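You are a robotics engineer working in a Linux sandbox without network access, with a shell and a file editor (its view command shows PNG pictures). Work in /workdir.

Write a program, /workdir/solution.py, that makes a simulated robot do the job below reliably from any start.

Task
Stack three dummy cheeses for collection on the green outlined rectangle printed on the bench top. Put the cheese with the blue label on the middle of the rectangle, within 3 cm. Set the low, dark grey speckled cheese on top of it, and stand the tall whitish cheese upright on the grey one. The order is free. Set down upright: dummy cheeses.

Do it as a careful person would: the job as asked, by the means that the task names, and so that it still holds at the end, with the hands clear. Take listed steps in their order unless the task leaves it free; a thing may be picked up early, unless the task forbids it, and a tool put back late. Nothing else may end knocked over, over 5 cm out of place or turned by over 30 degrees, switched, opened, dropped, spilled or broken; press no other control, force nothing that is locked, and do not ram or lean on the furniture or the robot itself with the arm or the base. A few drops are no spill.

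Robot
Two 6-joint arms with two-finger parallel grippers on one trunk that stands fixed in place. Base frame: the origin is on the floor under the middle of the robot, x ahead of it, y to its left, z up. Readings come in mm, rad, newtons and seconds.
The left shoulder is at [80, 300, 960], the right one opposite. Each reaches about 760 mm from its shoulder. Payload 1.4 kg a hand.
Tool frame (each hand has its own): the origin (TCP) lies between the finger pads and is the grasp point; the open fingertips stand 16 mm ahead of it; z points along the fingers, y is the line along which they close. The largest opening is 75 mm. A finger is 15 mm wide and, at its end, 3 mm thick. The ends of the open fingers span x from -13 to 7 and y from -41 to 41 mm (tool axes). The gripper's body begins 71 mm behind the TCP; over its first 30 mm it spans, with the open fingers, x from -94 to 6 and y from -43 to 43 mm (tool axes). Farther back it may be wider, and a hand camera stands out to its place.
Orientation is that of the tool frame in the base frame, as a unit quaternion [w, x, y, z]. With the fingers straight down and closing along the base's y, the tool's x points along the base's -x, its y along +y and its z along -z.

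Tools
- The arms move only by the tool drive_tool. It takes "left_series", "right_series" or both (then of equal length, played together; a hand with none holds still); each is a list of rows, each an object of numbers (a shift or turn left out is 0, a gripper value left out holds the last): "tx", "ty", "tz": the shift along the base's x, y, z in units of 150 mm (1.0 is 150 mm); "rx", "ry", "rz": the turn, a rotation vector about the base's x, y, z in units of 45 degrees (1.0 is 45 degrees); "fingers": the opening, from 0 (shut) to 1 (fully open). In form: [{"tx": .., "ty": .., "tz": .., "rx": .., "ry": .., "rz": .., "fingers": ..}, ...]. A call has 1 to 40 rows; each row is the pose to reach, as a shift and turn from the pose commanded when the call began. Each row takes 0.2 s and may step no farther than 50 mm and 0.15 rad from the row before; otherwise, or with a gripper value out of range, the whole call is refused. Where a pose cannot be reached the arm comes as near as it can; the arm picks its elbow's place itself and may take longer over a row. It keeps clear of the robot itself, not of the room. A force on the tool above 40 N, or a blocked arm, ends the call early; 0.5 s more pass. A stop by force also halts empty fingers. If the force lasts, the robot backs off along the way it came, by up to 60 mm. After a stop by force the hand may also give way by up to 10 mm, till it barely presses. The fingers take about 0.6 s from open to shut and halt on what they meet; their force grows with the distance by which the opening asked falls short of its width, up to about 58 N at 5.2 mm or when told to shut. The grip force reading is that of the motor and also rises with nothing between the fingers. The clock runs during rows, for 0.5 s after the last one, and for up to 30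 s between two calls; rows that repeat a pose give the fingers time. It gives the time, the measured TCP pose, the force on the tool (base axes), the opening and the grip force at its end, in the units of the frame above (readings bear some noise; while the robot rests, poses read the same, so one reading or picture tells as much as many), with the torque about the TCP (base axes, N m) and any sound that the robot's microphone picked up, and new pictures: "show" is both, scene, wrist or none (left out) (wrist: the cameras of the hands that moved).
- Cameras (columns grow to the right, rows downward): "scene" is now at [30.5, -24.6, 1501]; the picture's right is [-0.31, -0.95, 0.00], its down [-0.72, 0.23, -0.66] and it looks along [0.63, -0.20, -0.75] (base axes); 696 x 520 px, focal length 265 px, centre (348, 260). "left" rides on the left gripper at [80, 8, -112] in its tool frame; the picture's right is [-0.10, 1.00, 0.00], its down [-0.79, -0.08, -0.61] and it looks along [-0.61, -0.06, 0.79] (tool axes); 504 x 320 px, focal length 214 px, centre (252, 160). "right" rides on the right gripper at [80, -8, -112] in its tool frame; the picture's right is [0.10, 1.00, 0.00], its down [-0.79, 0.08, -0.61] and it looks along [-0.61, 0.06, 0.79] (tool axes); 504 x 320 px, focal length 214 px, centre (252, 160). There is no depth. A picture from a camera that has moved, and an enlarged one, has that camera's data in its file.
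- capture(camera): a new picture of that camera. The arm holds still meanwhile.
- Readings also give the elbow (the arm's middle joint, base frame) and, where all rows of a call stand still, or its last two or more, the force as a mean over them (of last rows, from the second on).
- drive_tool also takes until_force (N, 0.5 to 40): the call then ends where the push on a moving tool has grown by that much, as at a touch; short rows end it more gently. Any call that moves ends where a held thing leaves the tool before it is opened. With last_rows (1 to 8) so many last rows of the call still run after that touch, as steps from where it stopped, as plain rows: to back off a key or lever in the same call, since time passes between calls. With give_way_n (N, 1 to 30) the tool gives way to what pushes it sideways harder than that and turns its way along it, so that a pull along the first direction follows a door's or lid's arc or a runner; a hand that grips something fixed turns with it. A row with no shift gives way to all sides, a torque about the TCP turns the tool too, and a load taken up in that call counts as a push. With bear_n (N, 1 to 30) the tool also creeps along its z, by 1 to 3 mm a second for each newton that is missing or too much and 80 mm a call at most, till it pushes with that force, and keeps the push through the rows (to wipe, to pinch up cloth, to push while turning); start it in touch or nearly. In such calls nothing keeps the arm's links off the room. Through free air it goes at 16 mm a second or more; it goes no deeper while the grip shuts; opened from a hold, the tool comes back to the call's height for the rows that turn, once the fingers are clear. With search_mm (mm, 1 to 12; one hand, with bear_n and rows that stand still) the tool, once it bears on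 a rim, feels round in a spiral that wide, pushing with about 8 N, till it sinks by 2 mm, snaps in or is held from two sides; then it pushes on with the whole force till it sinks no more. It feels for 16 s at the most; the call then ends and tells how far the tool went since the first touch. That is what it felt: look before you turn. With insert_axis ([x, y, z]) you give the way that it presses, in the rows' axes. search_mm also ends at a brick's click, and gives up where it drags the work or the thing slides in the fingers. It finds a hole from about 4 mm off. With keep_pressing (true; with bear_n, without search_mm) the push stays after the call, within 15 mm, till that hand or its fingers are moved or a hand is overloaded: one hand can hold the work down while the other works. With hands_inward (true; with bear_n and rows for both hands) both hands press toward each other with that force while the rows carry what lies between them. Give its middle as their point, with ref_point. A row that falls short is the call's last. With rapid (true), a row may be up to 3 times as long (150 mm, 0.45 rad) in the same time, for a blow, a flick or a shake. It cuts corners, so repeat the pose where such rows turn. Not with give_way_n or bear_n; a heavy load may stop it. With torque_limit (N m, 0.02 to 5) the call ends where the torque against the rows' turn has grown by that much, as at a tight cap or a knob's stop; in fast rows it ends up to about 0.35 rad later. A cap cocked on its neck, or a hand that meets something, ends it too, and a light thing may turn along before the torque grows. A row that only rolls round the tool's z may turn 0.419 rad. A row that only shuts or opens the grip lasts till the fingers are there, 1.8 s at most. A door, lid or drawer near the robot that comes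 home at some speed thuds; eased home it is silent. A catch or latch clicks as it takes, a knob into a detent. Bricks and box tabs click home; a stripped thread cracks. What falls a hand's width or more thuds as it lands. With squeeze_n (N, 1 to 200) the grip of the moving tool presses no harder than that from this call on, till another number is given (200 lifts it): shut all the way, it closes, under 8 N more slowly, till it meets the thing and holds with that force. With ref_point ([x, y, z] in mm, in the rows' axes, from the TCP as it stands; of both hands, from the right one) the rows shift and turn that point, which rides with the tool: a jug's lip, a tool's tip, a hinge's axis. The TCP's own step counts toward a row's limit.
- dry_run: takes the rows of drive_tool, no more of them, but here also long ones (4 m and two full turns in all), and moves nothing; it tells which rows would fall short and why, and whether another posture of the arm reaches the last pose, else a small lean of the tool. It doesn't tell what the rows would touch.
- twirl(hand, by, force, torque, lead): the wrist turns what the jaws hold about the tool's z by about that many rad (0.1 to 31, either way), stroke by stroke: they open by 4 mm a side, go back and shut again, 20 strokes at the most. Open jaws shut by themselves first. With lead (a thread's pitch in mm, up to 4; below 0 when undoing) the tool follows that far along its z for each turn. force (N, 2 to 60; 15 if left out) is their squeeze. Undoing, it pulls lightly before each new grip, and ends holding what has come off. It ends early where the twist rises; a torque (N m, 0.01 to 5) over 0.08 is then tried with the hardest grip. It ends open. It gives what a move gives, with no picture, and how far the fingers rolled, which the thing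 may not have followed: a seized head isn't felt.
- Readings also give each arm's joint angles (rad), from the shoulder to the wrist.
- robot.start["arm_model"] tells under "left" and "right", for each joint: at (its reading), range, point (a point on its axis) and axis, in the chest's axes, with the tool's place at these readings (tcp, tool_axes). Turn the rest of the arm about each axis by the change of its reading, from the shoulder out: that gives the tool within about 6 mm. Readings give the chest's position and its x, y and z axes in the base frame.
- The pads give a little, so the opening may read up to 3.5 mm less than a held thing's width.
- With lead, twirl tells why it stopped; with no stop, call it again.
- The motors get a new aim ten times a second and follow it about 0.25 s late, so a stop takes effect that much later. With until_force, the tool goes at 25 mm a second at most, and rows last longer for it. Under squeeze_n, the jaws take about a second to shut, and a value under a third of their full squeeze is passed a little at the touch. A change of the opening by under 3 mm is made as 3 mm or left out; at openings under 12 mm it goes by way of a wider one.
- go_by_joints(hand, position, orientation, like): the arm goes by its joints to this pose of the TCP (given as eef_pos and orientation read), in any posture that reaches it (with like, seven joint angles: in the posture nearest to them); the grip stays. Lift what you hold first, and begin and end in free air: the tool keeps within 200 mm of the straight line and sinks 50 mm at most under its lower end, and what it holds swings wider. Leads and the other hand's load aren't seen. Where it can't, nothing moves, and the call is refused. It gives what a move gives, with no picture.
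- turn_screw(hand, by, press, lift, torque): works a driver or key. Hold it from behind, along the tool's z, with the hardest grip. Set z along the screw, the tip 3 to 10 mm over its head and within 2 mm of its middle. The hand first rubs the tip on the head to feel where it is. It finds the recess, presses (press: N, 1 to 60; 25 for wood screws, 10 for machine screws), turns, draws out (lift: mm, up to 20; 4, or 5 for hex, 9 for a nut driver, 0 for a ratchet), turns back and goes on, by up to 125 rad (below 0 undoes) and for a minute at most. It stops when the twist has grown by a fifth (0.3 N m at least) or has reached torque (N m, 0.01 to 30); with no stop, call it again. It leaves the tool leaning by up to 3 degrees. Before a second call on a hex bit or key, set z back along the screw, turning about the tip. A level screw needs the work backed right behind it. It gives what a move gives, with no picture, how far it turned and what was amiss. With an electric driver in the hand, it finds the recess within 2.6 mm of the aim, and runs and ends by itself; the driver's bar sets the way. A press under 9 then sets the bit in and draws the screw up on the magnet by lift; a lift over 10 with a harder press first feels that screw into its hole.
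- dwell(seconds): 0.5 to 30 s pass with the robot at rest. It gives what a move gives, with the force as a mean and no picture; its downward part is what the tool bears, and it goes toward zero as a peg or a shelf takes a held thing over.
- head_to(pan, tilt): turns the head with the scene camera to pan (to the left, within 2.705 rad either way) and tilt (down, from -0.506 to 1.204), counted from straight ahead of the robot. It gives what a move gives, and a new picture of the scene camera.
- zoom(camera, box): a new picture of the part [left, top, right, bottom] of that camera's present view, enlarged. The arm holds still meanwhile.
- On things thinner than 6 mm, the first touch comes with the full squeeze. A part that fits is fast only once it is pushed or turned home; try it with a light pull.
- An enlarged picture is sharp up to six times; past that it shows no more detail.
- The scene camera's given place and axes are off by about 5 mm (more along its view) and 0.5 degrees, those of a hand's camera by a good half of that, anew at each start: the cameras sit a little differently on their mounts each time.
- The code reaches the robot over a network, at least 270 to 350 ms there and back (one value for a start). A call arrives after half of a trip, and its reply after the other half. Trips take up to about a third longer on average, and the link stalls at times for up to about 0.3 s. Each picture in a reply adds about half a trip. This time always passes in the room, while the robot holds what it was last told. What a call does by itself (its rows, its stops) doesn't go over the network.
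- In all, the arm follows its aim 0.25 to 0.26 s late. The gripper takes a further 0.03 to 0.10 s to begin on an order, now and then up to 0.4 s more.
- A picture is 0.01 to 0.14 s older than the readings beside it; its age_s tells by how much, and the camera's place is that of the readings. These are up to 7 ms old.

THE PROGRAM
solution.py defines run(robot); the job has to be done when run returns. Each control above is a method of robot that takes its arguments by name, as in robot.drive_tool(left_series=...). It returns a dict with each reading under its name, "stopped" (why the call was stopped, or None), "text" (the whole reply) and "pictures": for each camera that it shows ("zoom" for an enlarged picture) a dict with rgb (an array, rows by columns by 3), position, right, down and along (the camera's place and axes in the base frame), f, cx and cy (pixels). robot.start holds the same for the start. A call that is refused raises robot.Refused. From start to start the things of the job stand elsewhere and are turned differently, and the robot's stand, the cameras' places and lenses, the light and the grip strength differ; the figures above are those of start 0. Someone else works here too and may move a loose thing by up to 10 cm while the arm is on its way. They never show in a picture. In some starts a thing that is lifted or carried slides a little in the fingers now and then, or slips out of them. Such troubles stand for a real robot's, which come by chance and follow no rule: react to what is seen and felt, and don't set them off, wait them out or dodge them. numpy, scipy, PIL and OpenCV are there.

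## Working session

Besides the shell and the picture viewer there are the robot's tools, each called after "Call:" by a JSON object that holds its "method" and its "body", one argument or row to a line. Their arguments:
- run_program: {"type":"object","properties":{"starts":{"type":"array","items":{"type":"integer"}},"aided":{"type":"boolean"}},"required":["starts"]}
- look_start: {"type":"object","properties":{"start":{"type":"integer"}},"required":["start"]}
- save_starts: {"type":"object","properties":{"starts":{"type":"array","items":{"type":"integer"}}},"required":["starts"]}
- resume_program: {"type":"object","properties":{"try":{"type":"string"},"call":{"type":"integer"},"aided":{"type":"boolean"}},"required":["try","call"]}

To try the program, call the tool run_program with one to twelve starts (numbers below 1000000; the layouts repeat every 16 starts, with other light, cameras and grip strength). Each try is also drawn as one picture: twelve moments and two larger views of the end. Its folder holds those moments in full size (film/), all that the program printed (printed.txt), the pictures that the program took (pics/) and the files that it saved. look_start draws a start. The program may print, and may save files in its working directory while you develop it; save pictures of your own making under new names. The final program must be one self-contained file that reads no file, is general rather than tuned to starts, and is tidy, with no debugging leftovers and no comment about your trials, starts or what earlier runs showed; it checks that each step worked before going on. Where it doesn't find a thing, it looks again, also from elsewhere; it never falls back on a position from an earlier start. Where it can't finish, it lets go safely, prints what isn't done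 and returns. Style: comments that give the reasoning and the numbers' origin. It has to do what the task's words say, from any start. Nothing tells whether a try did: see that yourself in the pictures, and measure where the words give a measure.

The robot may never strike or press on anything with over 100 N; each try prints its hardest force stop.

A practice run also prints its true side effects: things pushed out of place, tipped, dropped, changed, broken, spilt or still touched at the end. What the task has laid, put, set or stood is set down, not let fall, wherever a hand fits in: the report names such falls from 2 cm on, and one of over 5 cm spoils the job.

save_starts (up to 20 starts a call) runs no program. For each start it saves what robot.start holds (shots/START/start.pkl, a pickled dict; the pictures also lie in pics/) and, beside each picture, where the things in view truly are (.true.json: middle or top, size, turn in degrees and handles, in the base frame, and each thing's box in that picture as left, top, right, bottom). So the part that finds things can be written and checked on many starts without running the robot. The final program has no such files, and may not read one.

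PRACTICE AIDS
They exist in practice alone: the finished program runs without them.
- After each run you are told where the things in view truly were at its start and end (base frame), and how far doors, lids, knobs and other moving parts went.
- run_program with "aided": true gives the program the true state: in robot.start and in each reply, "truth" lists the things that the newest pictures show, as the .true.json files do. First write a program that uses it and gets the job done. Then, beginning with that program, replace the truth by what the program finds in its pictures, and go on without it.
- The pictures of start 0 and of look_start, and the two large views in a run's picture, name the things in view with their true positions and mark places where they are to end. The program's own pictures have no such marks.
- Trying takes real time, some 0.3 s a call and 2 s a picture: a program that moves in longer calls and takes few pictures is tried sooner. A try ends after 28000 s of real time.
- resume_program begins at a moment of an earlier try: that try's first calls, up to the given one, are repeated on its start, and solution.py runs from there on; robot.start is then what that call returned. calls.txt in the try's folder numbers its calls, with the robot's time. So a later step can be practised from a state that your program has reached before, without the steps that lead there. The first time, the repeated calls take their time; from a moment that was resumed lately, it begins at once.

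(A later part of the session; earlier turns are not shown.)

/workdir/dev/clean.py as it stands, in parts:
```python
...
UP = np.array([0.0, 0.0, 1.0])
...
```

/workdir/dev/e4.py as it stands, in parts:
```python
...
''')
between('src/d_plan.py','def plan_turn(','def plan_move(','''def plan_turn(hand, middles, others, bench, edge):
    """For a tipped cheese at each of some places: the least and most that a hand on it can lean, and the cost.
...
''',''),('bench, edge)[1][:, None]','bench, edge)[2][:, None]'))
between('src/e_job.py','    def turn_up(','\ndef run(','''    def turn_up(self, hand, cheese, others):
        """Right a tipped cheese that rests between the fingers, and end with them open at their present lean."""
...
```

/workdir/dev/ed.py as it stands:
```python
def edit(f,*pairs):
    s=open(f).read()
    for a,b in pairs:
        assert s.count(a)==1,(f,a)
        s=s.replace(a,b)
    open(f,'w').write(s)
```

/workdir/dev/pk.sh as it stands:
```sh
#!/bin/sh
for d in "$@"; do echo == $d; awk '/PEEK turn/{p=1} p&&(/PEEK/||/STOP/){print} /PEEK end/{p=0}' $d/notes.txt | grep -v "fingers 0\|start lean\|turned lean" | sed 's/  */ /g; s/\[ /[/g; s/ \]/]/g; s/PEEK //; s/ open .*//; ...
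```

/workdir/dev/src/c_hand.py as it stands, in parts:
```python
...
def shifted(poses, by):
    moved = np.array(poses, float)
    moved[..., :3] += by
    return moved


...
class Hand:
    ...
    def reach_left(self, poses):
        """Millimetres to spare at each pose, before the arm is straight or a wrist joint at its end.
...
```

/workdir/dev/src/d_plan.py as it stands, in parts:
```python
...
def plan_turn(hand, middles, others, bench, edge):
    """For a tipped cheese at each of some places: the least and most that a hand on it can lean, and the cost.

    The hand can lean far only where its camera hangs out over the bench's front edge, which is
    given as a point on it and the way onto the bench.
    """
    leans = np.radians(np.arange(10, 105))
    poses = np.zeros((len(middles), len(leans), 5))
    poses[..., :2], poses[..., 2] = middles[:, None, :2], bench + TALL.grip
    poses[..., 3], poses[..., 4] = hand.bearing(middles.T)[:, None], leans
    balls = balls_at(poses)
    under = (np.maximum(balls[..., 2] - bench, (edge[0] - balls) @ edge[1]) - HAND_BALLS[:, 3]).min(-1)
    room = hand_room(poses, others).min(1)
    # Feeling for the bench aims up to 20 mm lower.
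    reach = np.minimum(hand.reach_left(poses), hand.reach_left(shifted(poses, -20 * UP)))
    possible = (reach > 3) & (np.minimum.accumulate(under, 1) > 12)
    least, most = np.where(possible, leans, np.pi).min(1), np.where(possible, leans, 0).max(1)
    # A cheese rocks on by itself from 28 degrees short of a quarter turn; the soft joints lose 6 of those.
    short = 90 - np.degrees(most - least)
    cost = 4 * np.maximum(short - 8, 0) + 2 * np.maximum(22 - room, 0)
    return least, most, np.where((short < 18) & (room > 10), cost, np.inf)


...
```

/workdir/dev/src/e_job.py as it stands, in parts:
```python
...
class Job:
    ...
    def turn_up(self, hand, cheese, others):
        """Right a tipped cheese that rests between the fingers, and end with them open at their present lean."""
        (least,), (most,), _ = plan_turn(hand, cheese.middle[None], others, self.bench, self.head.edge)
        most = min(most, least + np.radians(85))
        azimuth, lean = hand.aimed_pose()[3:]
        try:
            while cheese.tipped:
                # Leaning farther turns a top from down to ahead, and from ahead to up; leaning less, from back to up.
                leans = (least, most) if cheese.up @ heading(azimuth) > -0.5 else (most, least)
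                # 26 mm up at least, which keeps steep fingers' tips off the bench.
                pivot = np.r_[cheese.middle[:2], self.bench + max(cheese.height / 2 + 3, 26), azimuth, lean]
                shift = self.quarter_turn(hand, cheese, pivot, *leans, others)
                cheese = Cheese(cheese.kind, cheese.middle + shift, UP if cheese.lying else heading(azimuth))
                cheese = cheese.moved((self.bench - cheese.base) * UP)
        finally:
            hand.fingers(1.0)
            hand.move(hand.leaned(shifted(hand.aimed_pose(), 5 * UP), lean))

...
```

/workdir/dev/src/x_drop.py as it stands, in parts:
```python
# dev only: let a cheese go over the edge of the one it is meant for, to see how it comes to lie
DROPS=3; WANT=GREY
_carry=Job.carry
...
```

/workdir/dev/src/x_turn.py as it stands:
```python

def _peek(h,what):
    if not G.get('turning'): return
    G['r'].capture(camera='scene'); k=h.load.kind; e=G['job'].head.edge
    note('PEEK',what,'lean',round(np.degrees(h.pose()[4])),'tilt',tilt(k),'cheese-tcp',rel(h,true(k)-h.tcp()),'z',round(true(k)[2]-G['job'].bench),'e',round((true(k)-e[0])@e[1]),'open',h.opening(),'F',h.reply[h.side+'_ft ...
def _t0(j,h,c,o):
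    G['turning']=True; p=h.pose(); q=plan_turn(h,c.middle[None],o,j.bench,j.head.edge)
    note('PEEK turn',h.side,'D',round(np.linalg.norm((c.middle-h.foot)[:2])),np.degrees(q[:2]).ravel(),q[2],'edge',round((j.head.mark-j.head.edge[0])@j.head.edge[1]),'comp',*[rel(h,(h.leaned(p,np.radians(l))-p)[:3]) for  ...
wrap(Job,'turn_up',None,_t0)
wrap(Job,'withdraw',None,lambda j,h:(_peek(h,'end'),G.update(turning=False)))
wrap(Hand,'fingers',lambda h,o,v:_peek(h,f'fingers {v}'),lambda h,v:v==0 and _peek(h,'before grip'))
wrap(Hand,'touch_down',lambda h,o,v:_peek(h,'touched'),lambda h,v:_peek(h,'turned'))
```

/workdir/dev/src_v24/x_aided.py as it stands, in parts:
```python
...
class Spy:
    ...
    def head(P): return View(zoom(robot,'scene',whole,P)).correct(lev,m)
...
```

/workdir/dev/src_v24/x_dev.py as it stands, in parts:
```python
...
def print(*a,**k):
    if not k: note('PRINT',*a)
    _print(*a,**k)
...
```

Call:
{"method": "run_program", "body": {
  "starts": [212,213,223],
  "aided": true
}}

```text
start 212: the program ran to its end; ended at 420 s after 260 calls; force stops 1, the hardest at 40 N; side effects: none; picture: runs/028_start212/film.png
truly, at the start (base frame, mm): blue-labelled dummy cheese middle [579.0, 113.0, 948.0], turned 90.0 degrees; green pick-up mark top [565.0, -65.0, 930.0], turned -90.0 degrees; ash grey dummy cheese middle [495.0, 110.0, 947.0], turned -90.0 degrees; tall white dummy cheese middle [528.0, 223.0, 959.0], turned -161.0 degrees; top right drawer middle [629.0, 105.0, 798.0], slid to 0.0 (shut 0.0, open 380.0); second right drawer middle [629.0, 105.0, 649.0], slid to 0.0 (shut 0.0, open 380.0)
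truly, at the end (base frame, mm): blue-labelled dummy cheese middle [563.0, -66.0, 948.0], turned 73.0 degrees; green pick-up mark top [565.0, -65.0, 930.0], turned -90.0 degrees; ash grey dummy cheese middle [563.0, -68.0, 983.0], turned -77.0 degrees; tall white dummy cheese middle [565.0, -69.0, 1029.0], turned 173.0 degrees; round dummy cheese middle [810.0, 235.0, 954.0], turned -90.0 degrees; pass tray middle [800.0, 190.0, 955.0], turned -90.0 degrees; top right drawer middle [629.0, 105.0, 798.0], slid to 0.0 (shut 0.0, open 380.0); reject tray middle [800.0, -50.0, 955.0], turned -90.0 degrees
truly, parts that move: top right drawer slides from 0 (shut) to 380 (open) mm: 0 at the start, 0 to 0 on the way, 0 at the end; second right drawer slides from 0 (shut) to 380 (open) mm: 0 at the start, 0 to 0 on the way, 0 at the end
Looking again, because dropped on purpose.
DROP grey d=34 gap=31 along=115 aside=32 z=17 tilts [0, 180, 0]
Looking again, because a move was stopped in row 3 (left hand): the force on the tool passed its limit at 40 N (the readings are from after the stop).

start 213: the program ran to its end; ended at 425 s after 251 calls; force stops 0; side effects: none; picture: runs/028_start213/film.png
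truly, at the start (base frame, mm): blue-labelled dummy cheese middle [600.0, 69.0, 948.0], turned -90.0 degrees; green pick-up mark top [565.0, -65.0, 930.0], turned -90.0 degrees; ash grey dummy cheese middle [479.0, 78.0, 947.0], turned -75.0 degrees; tall white dummy cheese middle [550.0, 190.0, 959.0], turned -90.0 degrees; top right drawer middle [629.0, 105.0, 798.0], slid to 0.0 (shut 0.0, open 380.0); second right drawer middle [629.0, 105.0, 649.0], slid to 0.0 (shut 0.0, open 380.0)
truly, at the end (base frame, mm): blue-labelled dummy cheese middle [567.0, -65.0, 948.0], turned -83.0 degrees; green pick-up mark top [565.0, -65.0, 930.0], turned -90.0 degrees; ash grey dummy cheese middle [567.0, -66.0, 983.0], turned -63.0 degrees; tall white dummy cheese middle [566.0, -66.0, 1029.0], turned -112.0 degrees; round dummy cheese middle [810.0, 235.0, 954.0], turned -90.0 degrees; pass tray middle [800.0, 190.0, 955.0], turned -90.0 degrees; top right drawer middle [629.0, 105.0, 798.0], slid to 0.0 (shut 0.0, open 380.0)
truly, parts that move: top right drawer slides from 0 (shut) to 380 (open) mm: 0 at the start, 0 to 0 on the way, 0 at the end; second right drawer slides from 0 (shut) to 380 (open) mm: 0 at the start, 0 to 0 on the way, 0 at the end
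Looking again, because dropped on purpose.
DROP grey d=29 gap=23 along=136 aside=22 z=17 tilts [0, 180, 0]
Looking again, because a move was stopped in row 5 (right hand): the held thing left the tool.

start 223: the program ran to its end; ended at 519 s after 319 calls; force stops 0; side effects: none; picture: runs/028_start223/film.png
truly, at the start (base frame, mm): blue-labelled dummy cheese middle [544.0, -27.0, 948.0], turned -6.0 degrees; green pick-up mark top [615.0, -115.0, 930.0], turned -90.0 degrees; ash grey dummy cheese middle [533.0, 60.0, 947.0], turned -90.0 degrees; tall white dummy cheese middle [588.0, 140.0, 959.0], turned -90.0 degrees; top right drawer middle [679.0, 55.0, 798.0], slid to 0.0 (shut 0.0, open 380.0); second right drawer middle [679.0, 55.0, 649.0], slid to 0.0 (shut 0.0, open 380.0)
truly, at the end (base frame, mm): blue-labelled dummy cheese middle [615.0, -114.0, 948.0], turned -49.0 degrees; green pick-up mark top [615.0, -115.0, 930.0], turned -90.0 degrees; ash grey dummy cheese middle [613.0, -114.0, 983.0], turned 123.0 degrees; tall white dummy cheese middle [613.0, -114.0, 1029.0], turned -117.0 degrees; round dummy cheese middle [848.0, 185.0, 954.0], turned -90.0 degrees; pass tray middle [838.0, 140.0, 955.0], turned -90.0 degrees; top right drawer middle [679.0, 55.0, 798.0], slid to 0.0 (shut 0.0, open 380.0)
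truly, parts that move: top right drawer slides from 0 (shut) to 380 (open) mm: 0 at the start, 0 to 0 on the way, 0 at the end; second right drawer slides from 0 (shut) to 380 (open) mm: 0 at the start, 0 to 0 on the way, 0 at the end
Looking again, because dropped on purpose.
DROP grey d=33 gap=30 along=131 aside=8 z=17 tilts [0, 180, 0]
Looking again, because the grey cheese is not where it was.
```

```bash
cd /workdir/runs; ../dev/pk.sh 028_start212 028_start223; grep -n -B8 -A6 "passed its limit" 028_start212/notes.txt | sed 's/  */ /g; s/\[ /[/g; s/ \]/]/g' | cut -c1-170 | head -40
```

```text
== 028_start212
99 turn left D 477 [13. 94.] [4.] edge 117 comp [0.7 -0. -2.] [-4.3 -0. 2.8]
102 fingers 1.0 lean 37 tilt 180 [-4.3 -3.2 -9.2] z 17 e 53
107 STOP stopped in row 3 (left hand): the force on the tool passed its limit at 40 N (the readings are from after the stop); the commanded pose is no
109 fingers 1.0 lean 13 tilt 180 [-3.7 -2.8 -1.5] z 17 e 53
111 end lean 37 tilt 180 [-1.9 -2.8 -4.1] z 17 e 53
136 turn left D 494 [17. 95.] [16.] edge 117 comp [0.6 -0. -1.9] [-4.4 -0. 2.8]
139 fingers 1.0 lean 36 tilt 180 [-3.4 -1.5 -6.3] z 17 e 57
146 before grip lean 18 tilt 180 [0.1 -1.8 -10.5] z 17 e 57
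166 touched lean 95 tilt 104 [16.1 -3.2 -10.8] z 30 e 66
168 fingers 1.0 lean 95 tilt 96 [11.1 -4.2 -10.6] z 30 e 61
174 before grip lean 18 tilt 96 [1. -1.8 -5.7] z 30 e 61
197 touched lean 95 tilt 18 [2. -1.2 -4.5] z 25 e 56
199 fingers 1.0 lean 95 tilt 0 [1. -1.7 -11.] z 17 e 55
201 end lean 37 tilt 0 [-1.4 -2.3 -17.7] z 17 e 55
== 028_start223
99 turn right D 510 [19. 97.] [16.] edge 117 comp [0.4 0. -0.8] [-1.4 0. 0.6]
102 fingers 1.0 lean 44 tilt 180 [-8.7 2. -9.2] z 17 e 53
110 before grip lean 19 tilt 180 [-0.1 1.7 -6.] z 17 e 53
129 touched lean 97 tilt 114 [14.7 0.7 -13.3] z 30 e 69
131 fingers 1.0 lean 97 tilt 180 [57.1 -1.3 -26.2] z 17 e 111
137 fingers 1.0 lean 20 tilt 180 [54.4 -2.8 -20.6] z 17 e 111
139 end lean 43 tilt 180 [55.3 -2.6 -18.] z 17 e 111
164 turn right D 510 [19. 97.] [16.] edge 117 comp [0.5 -0. -0.9] [-1.3 -0. 0.6]
167 fingers 1.0 lean 46 tilt 180 [-6.2 0.7 -4.4] z 17 e 56
173 before grip lean 19 tilt 180 [-1.4 1.2 -6.5] z 17 e 56
195 touched lean 98 tilt 102 [8.7 1.5 -7.1] z 30 e 64
197 fingers 1.0 lean 98 tilt 96 [3.5 6. -7.] z 30 e 58
205 before grip lean 19 tilt 96 [1.5 1.2 -0.7] z 30 e 58
227 touched lean 97 tilt 18 [3.2 0.2 -4.] z 25 e 59
229 fingers 1.0 lean 97 tilt 0 [2.2 -0. -10.1] z 17 e 58
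231 end lean 46 tilt 0 [2.7 -1.2 -20.1] z 17 e 58
88-99 PEEK turn left D 477 [13. 94.] [4.] edge 117 comp [0.7 -0. -2.] [-4.3 -0. 2.8]
89-100 PEEK start lean 36 tilt 178 cheese-tcp [-3.1 -3.6 -6.5] z 18 e 53 open 59.5 F [0.9, -0.7, -0.4]
90-101 fingers 74.6
91-102 PEEK fingers 1.0 lean 37 tilt 180 cheese-tcp [-4.3 -3.2 -9.2] z 17 e 53 open 74.6 F [3.7, -2.3, 0.6]
92-103 to [497.4 110.9 958.3] off [-0.2 0.5 11.3] trim [1.7 1.9 9.1] z 969.6 F [-1.0, -0.1, -1.3] 74.6
93-104 to [497.9 111.1 958.3] off [0.7 1.1 3.4] trim [1.8 1.5 0.1] z 961.6 F [-9.1, 3.1, -3.2] 74.6
94-105 to [498.4 111.2 958.2] off [0.7 0. 1.4] trim [1.3 0.6 -2.6] z 959.6 F [-11.8, 4.7, -4.0] 74.6
95-106 sight grey q0.45 vs guess [-4.4 -1.1 -1.6] vs true [-1.1 1.4 -1.6] vs tcp [-5.9 -1.1 -9.7] tilt 180
96:107 STOP stopped in row 3 (left hand): the force on the tool passed its limit at 40 N (the readings are from after the stop); the commanded pose is now the measured on
97-107 to [494.4 111.7 956.1] off [3.6 1.3 -3.2] trim [0. 0. 0.] z 952.9 F [-1.6, 0.1, 0.3] 74.6
98-108 fingers 74.6
99-109 PEEK fingers 1.0 lean 13 tilt 180 cheese-tcp [-3.7 -2.8 -1.5] z 17 e 53 open 74.6 F [-0.9, 0.3, -0.4]
100-110 to [497.5 111.8 960.2] off [-1.1 0.1 -4.7] trim [0. 0. 0.] z 955.5 F [5.1, -1.6, 0.5] 74.6
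101:110 PRINT Looking again, because a move was stopped in row 3 (left hand): the force on the tool passed its limit at 40 N (the readings are from after the stop).
102-111 PEEK end lean 37 tilt 180 cheese-tcp [-1.9 -2.8 -4.1] z 17 e 53 open 74.6 F [5.1, -1.6, 0.5]
103-112 to [441. 136.2 1039.] off [-0. 0.1 -7.4] trim [0. 0. 0.] z 1031.6 F [-0.2, -0.3, -2.6] 74.6
104-113 to [460. 300. 1104.4] off [-0.3 -1.9 -6.7] trim [0. 0. 0.] z 1097.7 F [0.7, -0.1, -1.4] 74.6
105-117 SURVEY 26 blue [-1.6 -0.5 18.] q0.66 err[0.4 -0.5 0.] t0| grey [-64.1 179.8 17.] q0.44 err[-1. 0.5 0.] t180| tall [-36. 289. 29.] q0.49 err[-0.5 0.9 0.] t0|
106-117 MOVE grey left [492.8 111. 956.4] [-23.6 36.] [497.5 71.5 956.4] [-27.6 36.] reach [109.1 90.9]
107-118 to [438.9 134.6 1037.3] off [-1.1 1.4 1.8] trim [0. 0. 0.] z 1039.1 F [-1.2, 0.2, -1.2] 74.6
```

```bash
cd /workdir/runs; python3 - <<'E'
import glob,re,numpy as np
R=[]
for f in glob.glob('0*/notes.txt'):
    turning=False
    for l in open(f):
        if 'PEEK turn' in l: turning=True
        if 'PEEK end' in l: turning=False
        m=re.search(r' to \[.* F \[(.*?)\]',l)
        if m: R.append((np.linalg.norm(eval(m[1])),turning,f,l.split()[0],m[1]))
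R.sort(reverse=True)
print(len(R))
for t in (False,True):
    print([ (round(r[0]),r[2][:-10],r[3]) for r in R if r[1]==t][:14])
E
grep -h "passed its limit" 0*/notes.txt | cut -c1-150 | head; sed -n 105,109p 028_start212/calls.txt | cut -c1-300
```

```text
7711
[(18, '015_start41', '144'), (18, '015_start31', '163'), (17, '015_start35', '43'), (17, '027_start215', '28'), (17, '008_start5', '39'), (17, '025_start206', '97'), (17, '018_start50', '144'), (17, '008_start27', '34'), (17, '018_start48', '46'), (17, '015_start31', '136'), (17, '027_start215', '246'), (17, '015_start37', '170'), (17, '008_start1', '66'), (17, '022_start66', '37')]
[(15, '027_start215', '152'), (15, '027_start223', '141'), (15, '027_start213', '101'), (15, '027_start212', '101'), (15, '027_start222', '99'), (15, '028_start223', '107'), (14, '026_start209', '135'), (14, '026_start201', '97'), (13, '028_start212', '105'), (13, '026_start201', '98'), (13, '027_start222', '160'), (13, '028_start223', '172'), (13, '028_start212', '140'), (13, '028_start223', '104')]
107 STOP stopped in row 3 (left hand): the force on the tool passed its limit at 40 N (the readings are from after the stop); the commanded pose is no
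110 PRINT Looking again, because a move was stopped in row 3 (left hand): the force on the tool passed its limit at 40 N (the readings are from after 
105 176.1 s drive_tool
106 176.4 s zoom
107 178.2 s drive_tool
108 179.2 s drive_tool
109 179.6 s capture
```

```bash
cd /workdir/dev; export OMP_NUM_THREADS=1 OPENBLAS_NUM_THREADS=1; cat > e5.py <<'E'
from ed import edit
edit('src/d_plan.py',
("""    # Feeling for the bench aims up to 20 mm lower.
    reach = np.minimum(hand.reach_left(poses), hand.reach_left(shifted(poses, -20 * UP)))
    possible = (reach > 3) & (np.minimum.accumulate(under, 1) > 12)
""","""    # Feeling for the bench aims up to 20 mm lower, which takes 7 mm of the reach.
    possible = (hand.reach_left(poses) > 7) & (np.minimum.accumulate(under, 1) > 12)
"""))
edit('src/e_job.py',
("""# 26 mm up at least, which keeps steep fingers' tips off the bench.""","""# 29 mm up at least, which keeps steep fingers' tips 12 mm off the bench."""),
("cheese.height / 2 + 3, 26)","cheese.height / 2 + 3, 29)"))
E
python3 e5.py; sed -i 's/WANT=GREY/WANT=TALL/' src/x_drop.py; ./mk.sh dev "x_drop.py x_turn.py"; grep -h "DROP tall" ../runs/025*/printed.txt; grep -l "DROP tall" ../runs/025*/printed.txt;  python3 t42.py tall [0,1] 'range(16)'
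```

```text
1490 /workdir/solution.py
DROP tall d=36 gap=23 along=63 aside=-1 z=25 tilts [0, 0, 93]
DROP tall d=30 gap=15 along=396 aside=110 z=-905 tilts [0, 0, 93]
DROP tall d=32 gap=25 along=-233 aside=515 z=-905 tilts [0, 0, 93]
DROP tall d=44 gap=27 along=107 aside=-19 z=29 tilts [0, 0, 0]
DROP tall d=27 gap=28 along=101 aside=-77 z=25 tilts [0, 0, 93]
../runs/025_start200/printed.txt
../runs/025_start203/printed.txt
../runs/025_start204/printed.txt
../runs/025_start206/printed.txt
0 [ 515. -115.] ['FAIL no hand can bring the tall cheese to its place'] 3.5
0 [ 515. -115.] ['tr l48 s-1 TURN l15-95 c8 e57 y100', 'tr l34 s0'] 2.0
1 [ 615. -115.] ['tl l48 s-50 TURN l21-98 c20 e57 y260', 'tr l58 s0'] 2.1
1 [ 615. -115.] ['tl l50 s-6 TURN l20-97 c20 e57 y240', 'tr l58 s0'] 2.3
2 [ 565. -165.] ['tl l38 s1 TURN l16-96 c8 e57 y260', 'tr l48 s0'] 2.2
2 [ 565. -165.] ['tl l48 s2 TURN l14-96 c0 e57 y260', 'tr l46 s0'] 2.4
3 [ 565. -165.] ['FAIL no hand can bring the tall cheese to its place'] 3.1
3 [ 565. -165.] ['tl l48 s-44 TURN l19-99 c8 e57 y240', 'tr l48 s0'] 2.0
4 [565. -65.] ['tl l34 s12 TURN l13-95 c0 e77 y240', 'tl l58 s0'] 2.1
4 [565. -65.] ['FAIL no hand can bring the tall cheese to its place'] 3.4
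5 [565. -65.] ['tl l42 s-22 TURN l12-98 c0 e57 y240', 'tr l58 s0'] 2.0
5 [565. -65.] ['tl l48 s-35 TURN l14-97 c0 e57 y180', 'tr l46 s0'] 1.9
6 [ 565. -165.] ['tr l50 s-15 TURN l14-94 c8 e57 y100', 'tr l36 s0'] 2.0
6 [ 565. -165.] ['gr l40 s-20', 'gr l40 s-10', 'gr l40 s-20', 'gr l40 s-10', 'gr l40 s-20', 'gr l40 s-10', 'gr l40 s-20', 'gr l40 s-10'] 5.2
7 [ 615. -115.] ['tl l48 s29 TURN l21-97 c24 e57 y260', 'tr l58 s0'] 2.2
7 [ 615. -115.] ['tr l48 s48', 'tr l48 s0', 'tr l48 s-0', 'tr l48 s0', 'tr l48 s0', 'tr l48 s0', 'tr l48 s-0', 'tr l48 s0'] 2.1
8 [565. -65.] ['tl l38 s-37 TURN l12-95 c0 e57 y180', 'tr l52 s0'] 2.2
8 [565. -65.] ['tl l48 s29 TURN l14-97 c0 e57 y160', 'tr l48 s0'] 2.1
9 [ 565. -165.] ['tr l48 s-44 TURN l18-98 c8 e57 y100', 'tr l40 s0'] 2.0
9 [ 565. -165.] ['tl l46 s11 TURN l19-99 c8 e57 y240', 'tr l46 s0'] 1.8
10 [565. -65.] ['tl l40 s-44 TURN l12-96 c0 e57 y200', 'tr l52 s0'] 1.9
10 [565. -65.] ['tl l40 s19 TURN l10-94 c0 e57 y220', 'tr l54 s0'] 2.0
11 [ 565. -115.] ['tr l48 s20 TURN l23-98 c28 e57 y100', 'tr l46 s0'] 2.0
11 [ 565. -115.] ['tl l34 s-6 TURN l14-96 c0 e57 y240', 'tr l52 s0'] 2.1
12 [ 565. -165.] ['tl l44 s8 TURN l18-99 c4 e57 y260', 'tr l46 s0'] 2.1
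12 [ 565. -165.] ['tl l50 s19 TURN l15-97 c0 e57 y260', 'tr l46 s0'] 2.2
13 [ 565. -165.] ['tl l36 s-30 TURN l18-98 c8 e57 y240', 'tr l52 s0'] 1.9
13 [ 565. -165.] ['tl l48 s-42 TURN l16-97 c4 e57 y240', 'tr l46 s0'] 2.0
14 [ 424. -163.] ['tl l50 s-4 TURN l26-99 c36 e57 y100', 'tr l34 s0'] 1.9
14 [ 424. -163.] ['tl l48 s-24 TURN l24-99 c28 e57 y100', 'tr l34 s0'] 2.0
15 [ 615. -115.] ['tl l36 s-19 TURN l24-99 c28 e57 y200', 'tr l54 s0'] 2.2
15 [ 615. -115.] ['tl l50 s5 TURN l26-99 c36 e57 y240', 'tr l58 s0'] 2.1
```

```bash
cd /workdir/dev; cat > e5.py <<'E'
from ed import edit
edit('src/e_job.py',
("""        (least,), (most,), _ = plan_turn(hand, cheese.middle[None], others, self.bench, self.head.edge)
""","""        (least,), (most,), (cost,) = plan_turn(hand, cheese.middle[None], others, self.bench, self.head.edge)
        if np.isinf(cost):
            return  # this is only a halt on its way to where it can be turned
"""))
E
python3 e5.py; ./mk.sh dev "x_drop.py x_turn.py"
```

```text
1492 /workdir/solution.py
```

Call:
{"method": "run_program", "body": {
  "starts": [200,206,210,211],
  "aided": true
}}

```text
start 200: the program ran to its end; ended at 809 s after 474 calls; force stops 0; side effects: tall cheese tipped; picture: runs/029_start200/film.png
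truly, at the start (base frame, mm): blue-labelled dummy cheese middle [576.0, 68.0, 948.0], turned 101.0 degrees; green pick-up mark top [565.0, -65.0, 930.0], turned -90.0 degrees; ash grey dummy cheese middle [495.0, 110.0, 947.0], turned -90.0 degrees; tall white dummy cheese middle [521.0, 216.0, 959.0], turned -144.0 degrees; top right drawer middle [629.0, 105.0, 798.0], slid to 0.0 (shut 0.0, open 380.0); second right drawer middle [629.0, 105.0, 649.0], slid to 0.0 (shut 0.0, open 380.0)
truly, at the end (base frame, mm): blue-labelled dummy cheese middle [564.0, -69.0, 948.0], turned 98.0 degrees; green pick-up mark top [565.0, -65.0, 930.0], turned -90.0 degrees; ash grey dummy cheese middle [565.0, -70.0, 983.0], turned -108.0 degrees; tall white dummy cheese middle [507.0, 156.0, 954.0], turned -107.0 degrees; round dummy cheese middle [810.0, 235.0, 954.0], turned -90.0 degrees; pass tray middle [800.0, 190.0, 955.0], turned -90.0 degrees; top right drawer middle [629.0, 105.0, 798.0], slid to 0.0 (shut 0.0, open 380.0)
truly, parts that move: top right drawer slides from 0 (shut) to 380 (open) mm: 0 at the start, 0 to 0 on the way, 0 at the end; second right drawer slides from 0 (shut) to 380 (open) mm: 0 at the start, 0 to 0 on the way, 0 at the end
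Looking again, because the blue-labelled cheese is not where it was.
Looking again, because dropped on purpose.
DROP tall d=31 gap=21 along=61 aside=13 z=25 tilts [0, 0, 93]
Looking again, because the tall cheese is not where it was.
Looking again, because the tall cheese is not where it was.
Looking again, because the tall cheese is not where it was.
Looking again, because the tall cheese is not where it was.
Looking again, because the tall cheese is not where it was.
Looking again, because a move was stopped in row 5 (left hand): the held thing left the tool.
Looking again, because the tall cheese is not where it was.
Looking again, because the tall cheese is not where it was.
Looking again, because the tall cheese is not where it was.
Looking again, because the tall cheese is not where it was.
Not done, because too many moves went wrong. Not seen in place: the tall cheese.

start 206: the program ran to its end; ended at 725 s after 399 calls; force stops 0; side effects: tall cheese tipped; picture: runs/029_start206/film.png
truly, at the start (base frame, mm): blue-labelled dummy cheese middle [538.0, -76.0, 948.0], turned -159.0 degrees; green pick-up mark top [424.0, -163.0, 930.0], turned -135.0 degrees; ash grey dummy cheese middle [472.0, 4.0, 947.0], turned 63.0 degrees; tall white dummy cheese middle [594.0, 28.0, 959.0], turned -135.0 degrees; reject tray middle [601.0, -318.0, 955.0], turned -135.0 degrees; undersized dummy cheese middle [629.0, -290.0, 947.0], turned -135.0 degrees; top right drawer middle [590.0, -88.0, 798.0], slid to 0.0 (shut 0.0, open 380.0)
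truly, at the end (base frame, mm): blue-labelled dummy cheese middle [425.0, -161.0, 948.0], turned -161.0 degrees; green pick-up mark top [424.0, -163.0, 930.0], turned -135.0 degrees; ash grey dummy cheese middle [427.0, -161.0, 983.0], turned 38.0 degrees; tall white dummy cheese middle [468.0, -37.0, 954.0], turned 117.0 degrees; reject tray middle [601.0, -318.0, 955.0], turned -135.0 degrees; undersized dummy cheese middle [629.0, -290.0, 947.0], turned -135.0 degrees; pass tray middle [771.0, -149.0, 955.0], turned -135.0 degrees; top right drawer middle [590.0, -88.0, 798.0], slid to 0.0 (shut 0.0, open 380.0); round dummy cheese middle [810.0, -124.0, 954.0], turned -135.0 degrees; emergency stop middle [772.0, -567.0, 1023.0], slid to 0.0 (shut 0.0, open 7.0); suction cup middle [877.0, -297.0, 949.0], turned -135.0 degrees; scan button middle [826.0, -522.0, 1000.0], slid to -0.0 (shut 0.0, open 4.0)
truly, parts that move: top right drawer slides from 0 (shut) to 380 (open) mm: 0 at the start, 0 to 0 on the way, 0 at the end; emergency stop slides from 0 (shut) to 7 (open) mm: 0 at the start, 0 to 0 on the way, 0 at the end; scan button slides from 0 (shut) to 4 (open) mm: -0 at the start, -0 to -0 on the way, -0 at the end; second right drawer slides from 0 (shut) to 380 (open) mm: 0 at the start, 0 to 0 on the way, 0 at the end
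Looking again, because the blue-labelled cheese is not where it was.
Looking again, because dropped on purpose.
DROP tall d=35 gap=32 along=73 aside=15 z=25 tilts [0, 0, 93]
Not done, because too many moves went wrong. Not seen in place: the tall cheese.

start 210: the program ran to its end; ended at 819 s after 449 calls; force stops 0; side effects: tall cheese tipped; picture: runs/029_start210/film.png
truly, at the start (base frame, mm): blue-labelled dummy cheese middle [598.0, -17.0, 948.0], turned -167.0 degrees; green pick-up mark top [565.0, -165.0, 930.0], turned -90.0 degrees; ash grey dummy cheese middle [483.0, 4.0, 947.0], turned -45.0 degrees; tall white dummy cheese middle [537.0, 108.0, 959.0], turned -57.0 degrees; top right drawer middle [629.0, 5.0, 798.0], slid to 0.0 (shut 0.0, open 380.0)
truly, at the end (base frame, mm): blue-labelled dummy cheese middle [564.0, -165.0, 948.0], turned -180.0 degrees; green pick-up mark top [565.0, -165.0, 930.0], turned -90.0 degrees; ash grey dummy cheese middle [569.0, -173.0, 983.0], turned -81.0 degrees; tall white dummy cheese middle [504.0, 94.0, 955.0], turned -116.0 degrees; reject tray middle [800.0, -150.0, 955.0], turned -90.0 degrees; round dummy cheese middle [810.0, 135.0, 954.0], turned -90.0 degrees; undersized dummy cheese middle [800.0, -110.0, 947.0], turned -90.0 degrees; pass tray middle [800.0, 90.0, 955.0], turned -90.0 degrees; wire rack middle [835.0, 470.0, 936.0], turned -89.0 degrees; top right drawer middle [629.0, 5.0, 798.0], slid to 0.0 (shut 0.0, open 380.0)
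truly, parts that move: top right drawer slides from 0 (shut) to 380 (open) mm: 0 at the start, 0 to 0 on the way, 0 at the end; second right drawer slides from 0 (shut) to 380 (open) mm: 0 at the start, 0 to 0 on the way, 0 at the end
Looking again, because the blue-labelled cheese is not where it was.
Looking again, because a move was stopped in row 6 (right hand): the held thing left the tool.
Looking again, because dropped on purpose.
DROP tall d=37 gap=23 along=64 aside=42 z=25 tilts [0, 0, 93]
Looking again, because the tall cheese is not where it was.
Looking again, because the tall cheese is not where it was.
Looking again, because the tall cheese is not where it was.
Looking again, because the tall cheese is not where it was.
Looking again, because the tall cheese is not where it was.
Looking again, because the tall cheese is not where it was.
Looking again, because the tall cheese is not where it was.
Looking again, because the tall cheese is not where it was.
Looking again, because the tall cheese is not where it was.
Not done, because too many moves went wrong. Not seen in place: the tall cheese.

start 211: the program ran to its end; ended at 844 s after 494 calls; force stops 0; side effects: tall cheese tipped; picture: runs/029_start211/film.png
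truly, at the start (base frame, mm): blue-labelled dummy cheese middle [577.0, -30.0, 948.0], turned -161.0 degrees; green pick-up mark top [565.0, -165.0, 930.0], turned -90.0 degrees; ash grey dummy cheese middle [484.0, -20.0, 947.0], turned 163.0 degrees; tall white dummy cheese middle [534.0, 106.0, 959.0], turned -69.0 degrees; top right drawer middle [629.0, 5.0, 798.0], slid to 0.0 (shut 0.0, open 380.0)
truly, at the end (base frame, mm): blue-labelled dummy cheese middle [566.0, -166.0, 948.0], turned -174.0 degrees; green pick-up mark top [565.0, -165.0, 930.0], turned -90.0 degrees; ash grey dummy cheese middle [568.0, -166.0, 983.0], turned 145.0 degrees; tall white dummy cheese middle [506.0, 88.0, 954.0], turned 54.0 degrees; reject tray middle [800.0, -150.0, 955.0], turned -90.0 degrees; round dummy cheese middle [810.0, 135.0, 954.0], turned -90.0 degrees; undersized dummy cheese middle [800.0, -110.0, 947.0], turned -90.0 degrees; pass tray middle [800.0, 90.0, 955.0], turned -90.0 degrees; wire rack middle [835.0, 470.0, 936.0], turned -89.0 degrees; top right drawer middle [629.0, 5.0, 798.0], slid to 0.0 (shut 0.0, open 380.0)
truly, parts that move: top right drawer slides from 0 (shut) to 380 (open) mm: 0 at the start, 0 to 0 on the way, 0 at the end; second right drawer slides from 0 (shut) to 380 (open) mm: 0 at the start, 0 to 0 on the way, 0 at the end
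Looking again, because dropped on purpose.
DROP tall d=31 gap=20 along=50 aside=72 z=25 tilts [0, 0, 93]
Looking again, because the tall cheese is not where it was.
Looking again, because the tall cheese is not where it was.
Looking again, because the tall cheese is not where it was.
Looking again, because the tall cheese is not where it was.
Looking again, because the tall cheese is not where it was.
Looking again, because the tall cheese is not where it was.
Looking again, because the tall cheese is not where it was.
Looking again, because the tall cheese is not where it was.
Looking again, because the tall cheese is not where it was.
Looking again, because the tall cheese is not where it was.
Looking again, because the tall cheese is not where it was.
Not done, because too many moves went wrong. Not seen in place: the tall cheese.
```

```bash
cd /workdir/runs; awk '/DROP/{p=1} p&&(/PEEK/||/STOP/||/sight/||/MOVE/||/SURVEY/||/PRINT/){print}' 029_start211/notes.txt | sed 's/  */ /g; s/\[ /[/g; s/ \]/]/g; s/ open .*//; s/blue.*| tall/tall/' | cut -c1-150 | head -52; echo;  awk '/DROP/{p=1} p&&(/PEEK/||/STOP/||/MOVE/||/SURVEY/||/PRINT/){print}' 029_start206/notes.txt | sed 's/  */ /g; s/\[ /[/g; s/ \]/]/g; s/ open .*//; s/blue.*| tall/tall/' | cut -c1-150 | head -8
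```

```text
97 PRINT DROP tall d=31 gap=20 along=50 aside=72 z=25 tilts [0, 0, 93]
99 SURVEY 36 grey [4. -1.4 53.] q0.52 err[1. -0.4 0.] t0| tall [-78.2 40.4 26.] q0.51 err[-1.3 1.3 1.] t93|
99 MOVE tall left [487.1 -127.8 956.4] [-70. 48.] [505.8 91.9 956.4] [-25. 48.] reach [30.4 154.4]
101 sight tall q0.48 vs guess [-4. 2.7 7.3] vs true [-5.6 1.9 8.3] vs tcp [72.6 -1.7 -62.9] tilt 93
104 sight tall q0.50 vs guess [-2.9 -1. 1.] vs true [-6.6 0.8 8.5] vs tcp [32.1 -0.7 -29.2] tilt 93
111 sight tall q0.63 vs guess [-3.1 1.4 0.4] vs true [-1.8 6.3 4.7] vs tcp [-3.1 1.4 0.4] tilt 92
114 sight tall q0.60 vs guess [-1.9 0.3 0.1] vs true [-3. 6.6 4.] vs tcp [-4. 1.7 0.3] tilt 93
118 PEEK turn left D 492 [14. 95.] [4.] edge 117 comp [3.8 -0. -8.1] [-10.5 0. 5.2]
119 PEEK start lean 48 tilt 94 cheese-tcp [-0.5 -4.7 -4.3] z 25 e 59
121 PEEK fingers 1.0 lean 48 tilt 93 cheese-tcp [-0.6 -4.9 -5.2] z 24 e 59
125 sight tall q0.11 vs guess [-10.6 -6.2 8.6] vs true [-15.8 0.2 10.6] vs tcp [-0.1 -6.8 -2.] tilt 93
127 PEEK fingers 1.0 lean 95 tilt 93 cheese-tcp [15.7 -7. -12.5] z 24 e 59
128 PRINT Looking again, because the tall cheese is not where it was.
129 PEEK end lean 48 tilt 93 cheese-tcp [7.9 -7.9 -9.3] z 24 e 59
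134 SURVEY 46 grey [4.1 -1.2 53.] q0.52 err[1.1 -0.2 0.] t0| tall [-60.8 254.2 26.] q0.48 err[-3.2 2.1 2.] t93|
134 MOVE tall left [504.5 86. 956.4] [-30. 34.] [505.7 51.9 956.4] [-29.1 34.] reach [92.4 79.1]
136 sight tall q0.45 vs guess [3.4 3.6 -1.6] vs true [-0.5 3.9 0.4] vs tcp [58.9 1.6 -85.4] tilt 93
139 sight tall q0.50 vs guess [-0.4 1.4 0.1] vs true [-1.9 5.3 1.2] vs tcp [23.7 -0.3 -43.3] tilt 93
146 sight tall q0.62 vs guess [-0.3 -0.8 2.9] vs true [-0.7 2.6 1.8] vs tcp [-0.3 -0.8 2.9] tilt 92
149 sight tall q0.60 vs guess [-0.7 -0.6 0.] vs true [-0.8 2.5 1.5] vs tcp [-0.6 -1.4 2.8] tilt 92
153 PEEK turn left D 510 [18. 96.] [16.] edge 117 comp [1.5 -0. -4.8] [-12.8 0. 8.5]
154 PEEK start lean 33 tilt 92 cheese-tcp [0.8 -3.7 1.5] z 25 e 57
156 PEEK fingers 1.0 lean 33 tilt 93 cheese-tcp [0.8 -4. 0.5] z 24 e 57
160 sight tall q0.13 vs guess [-7.2 -10. 9.8] vs true [-9.2 -6.5 11.8] vs tcp [6.8 -10. -9.2] tilt 93
162 PEEK fingers 1.0 lean 96 tilt 93 cheese-tcp [16.2 -3.4 -20.7] z 24 e 57
163 PRINT Looking again, because the tall cheese is not where it was.
164 PEEK end lean 34 tilt 93 cheese-tcp [4. -4.1 -13.9] z 24 e 57
169 SURVEY 57 grey [3.7 -1.2 53.] q0.56 err[0.7 -0.2 0.] t0| tall [-63. 218. 26.] q0.49 err[-3.5 1.9 2.] t93|
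169 MOVE tall left [502.2 49.8 956.4] [-30. 48.] [505.8 91.9 956.4] [-25. 48.] reach [139.9 154.4]
171 sight tall q0.36 vs guess [-4. 2.5 4.8] vs true [-7.9 2.4 6.8] vs tcp [71.3 1. -65.8] tilt 93
174 sight tall q0.45 vs guess [0.6 0.2 -0.3] vs true [-5.6 2.5 5.8] vs tcp [36.2 1.1 -31.1] tilt 93
181 sight tall q0.64 vs guess [-0.9 -0.7 -0.6] vs true [-1.4 5.8 5.6] vs tcp [-0.9 -0.7 -0.6] tilt 90
184 sight tall q0.63 vs guess [-0.6 1. -0.] vs true [-2. 6.2 5.3] vs tcp [-1.2 0.2 -0.7] tilt 91
188 PEEK turn left D 492 [14. 95.] [4.] edge 117 comp [3.6 0. -7.8] [-10.7 0. 5.5]
189 PEEK start lean 47 tilt 91 cheese-tcp [1.1 -6.4 -5.7] z 26 e 57
191 PEEK fingers 1.0 lean 47 tilt 93 cheese-tcp [-0.2 -5.8 -6.7] z 25 e 56
195 sight tall q0.13 vs guess [-15.8 3.1 7.] vs true [-16.5 7.1 8.] vs tcp [-5.1 3.1 -4.1] tilt 93
197 PEEK fingers 1.0 lean 95 tilt 93 cheese-tcp [11.5 -4.1 -12.] z 25 e 56
198 PRINT Looking again, because the tall cheese is not where it was.
199 PEEK end lean 48 tilt 93 cheese-tcp [1.6 -4.8 -7.4] z 25 e 56
204 SURVEY 67 grey [3.7 -1.2 53.] q0.57 err[0.7 -0.2 0.] t0| tall [-63.7 257.2 26.] q0.52 err[-3.2 1.1 1.] t93|
204 MOVE tall left [501.5 89. 956.4] [-20. 34.] [505.7 51.9 956.4] [-29.1 34.] reach [98.1 79.1]
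206 sight tall q0.46 vs guess [3.9 2. -2.6] vs true [0.5 2. -1.6] vs tcp [60.6 0.7 -84.8] tilt 93
209 sight tall q0.49 vs guess [1. 2.8 0.5] vs true [0.2 4.8 -0.2] vs tcp [25.7 2.3 -37.7] tilt 93
216 sight tall q0.55 vs guess [1.6 1.5 1.8] vs true [0.1 3.1 1.] vs tcp [1.6 1.5 1.8] tilt 92
220 sight tall q0.50 vs guess [0.6 -0.6 -0.4] vs true [0.5 3.4 1.5] vs tcp [2. 0.9 1.4] tilt 91
225 PEEK turn left D 510 [18. 96.] [16.] edge 117 comp [1.6 0. -4.9] [-12.7 -0. 8.4]
226 PEEK start lean 34 tilt 92 cheese-tcp [1.1 -3.4 0.6] z 25 e 58
228 PEEK fingers 1.0 lean 34 tilt 93 cheese-tcp [1.8 -3.4 0.8] z 24 e 58
232 sight tall q0.11 vs guess [-12.8 -5.9 5.5] vs true [-16.6 -1.2 7.5] vs tcp [1. -6.4 -13.2] tilt 93
234 PEEK fingers 1.0 lean 96 tilt 93 cheese-tcp [17.7 -5.7 -19.9] z 24 e 58
235 PRINT Looking again, because the tall cheese is not where it was.

114 PRINT DROP tall d=35 gap=32 along=73 aside=15 z=25 tilts [0, 0, 93]
116 SURVEY 36 grey [1.9 0.7 53.] q0.53 err[0.9 -0.3 0.] t0| tall [37.4 67. 26.] q0.58 err[-0.4 -0.1 1.] t93|
116 MOVE grey right [419.8 -166.6 990.2] [30.3 46.] [318.9 -181.8 954.2] [24.5 46.] reach [153.2 180.]
155 SURVEY 68 tall [37.4 67. 26.] q0.55 err[-0.4 -0.1 1.] t93| grey [-94.3 -13.8 17.] q0.66 err[-0.4 -0.5 0.] t0|
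155 MOVE tall right [455.2 -100.3 958.2] [60. 34.] [431.7 -68.3 958.2] [31.9 34.] reach [105.4 130.]
176 PEEK turn right D 438 [10. 57.] [inf] edge 116 comp [1.4 -0. -4.7] [-11.7 0. 8.2]
177 PEEK start lean 34 tilt 93 cheese-tcp [-3.1 -1.7 0.9] z 25 e 58
178 PEEK end lean 34 tilt 93 cheese-tcp [-3.1 -1.7 0.9] z 25 e 58
```

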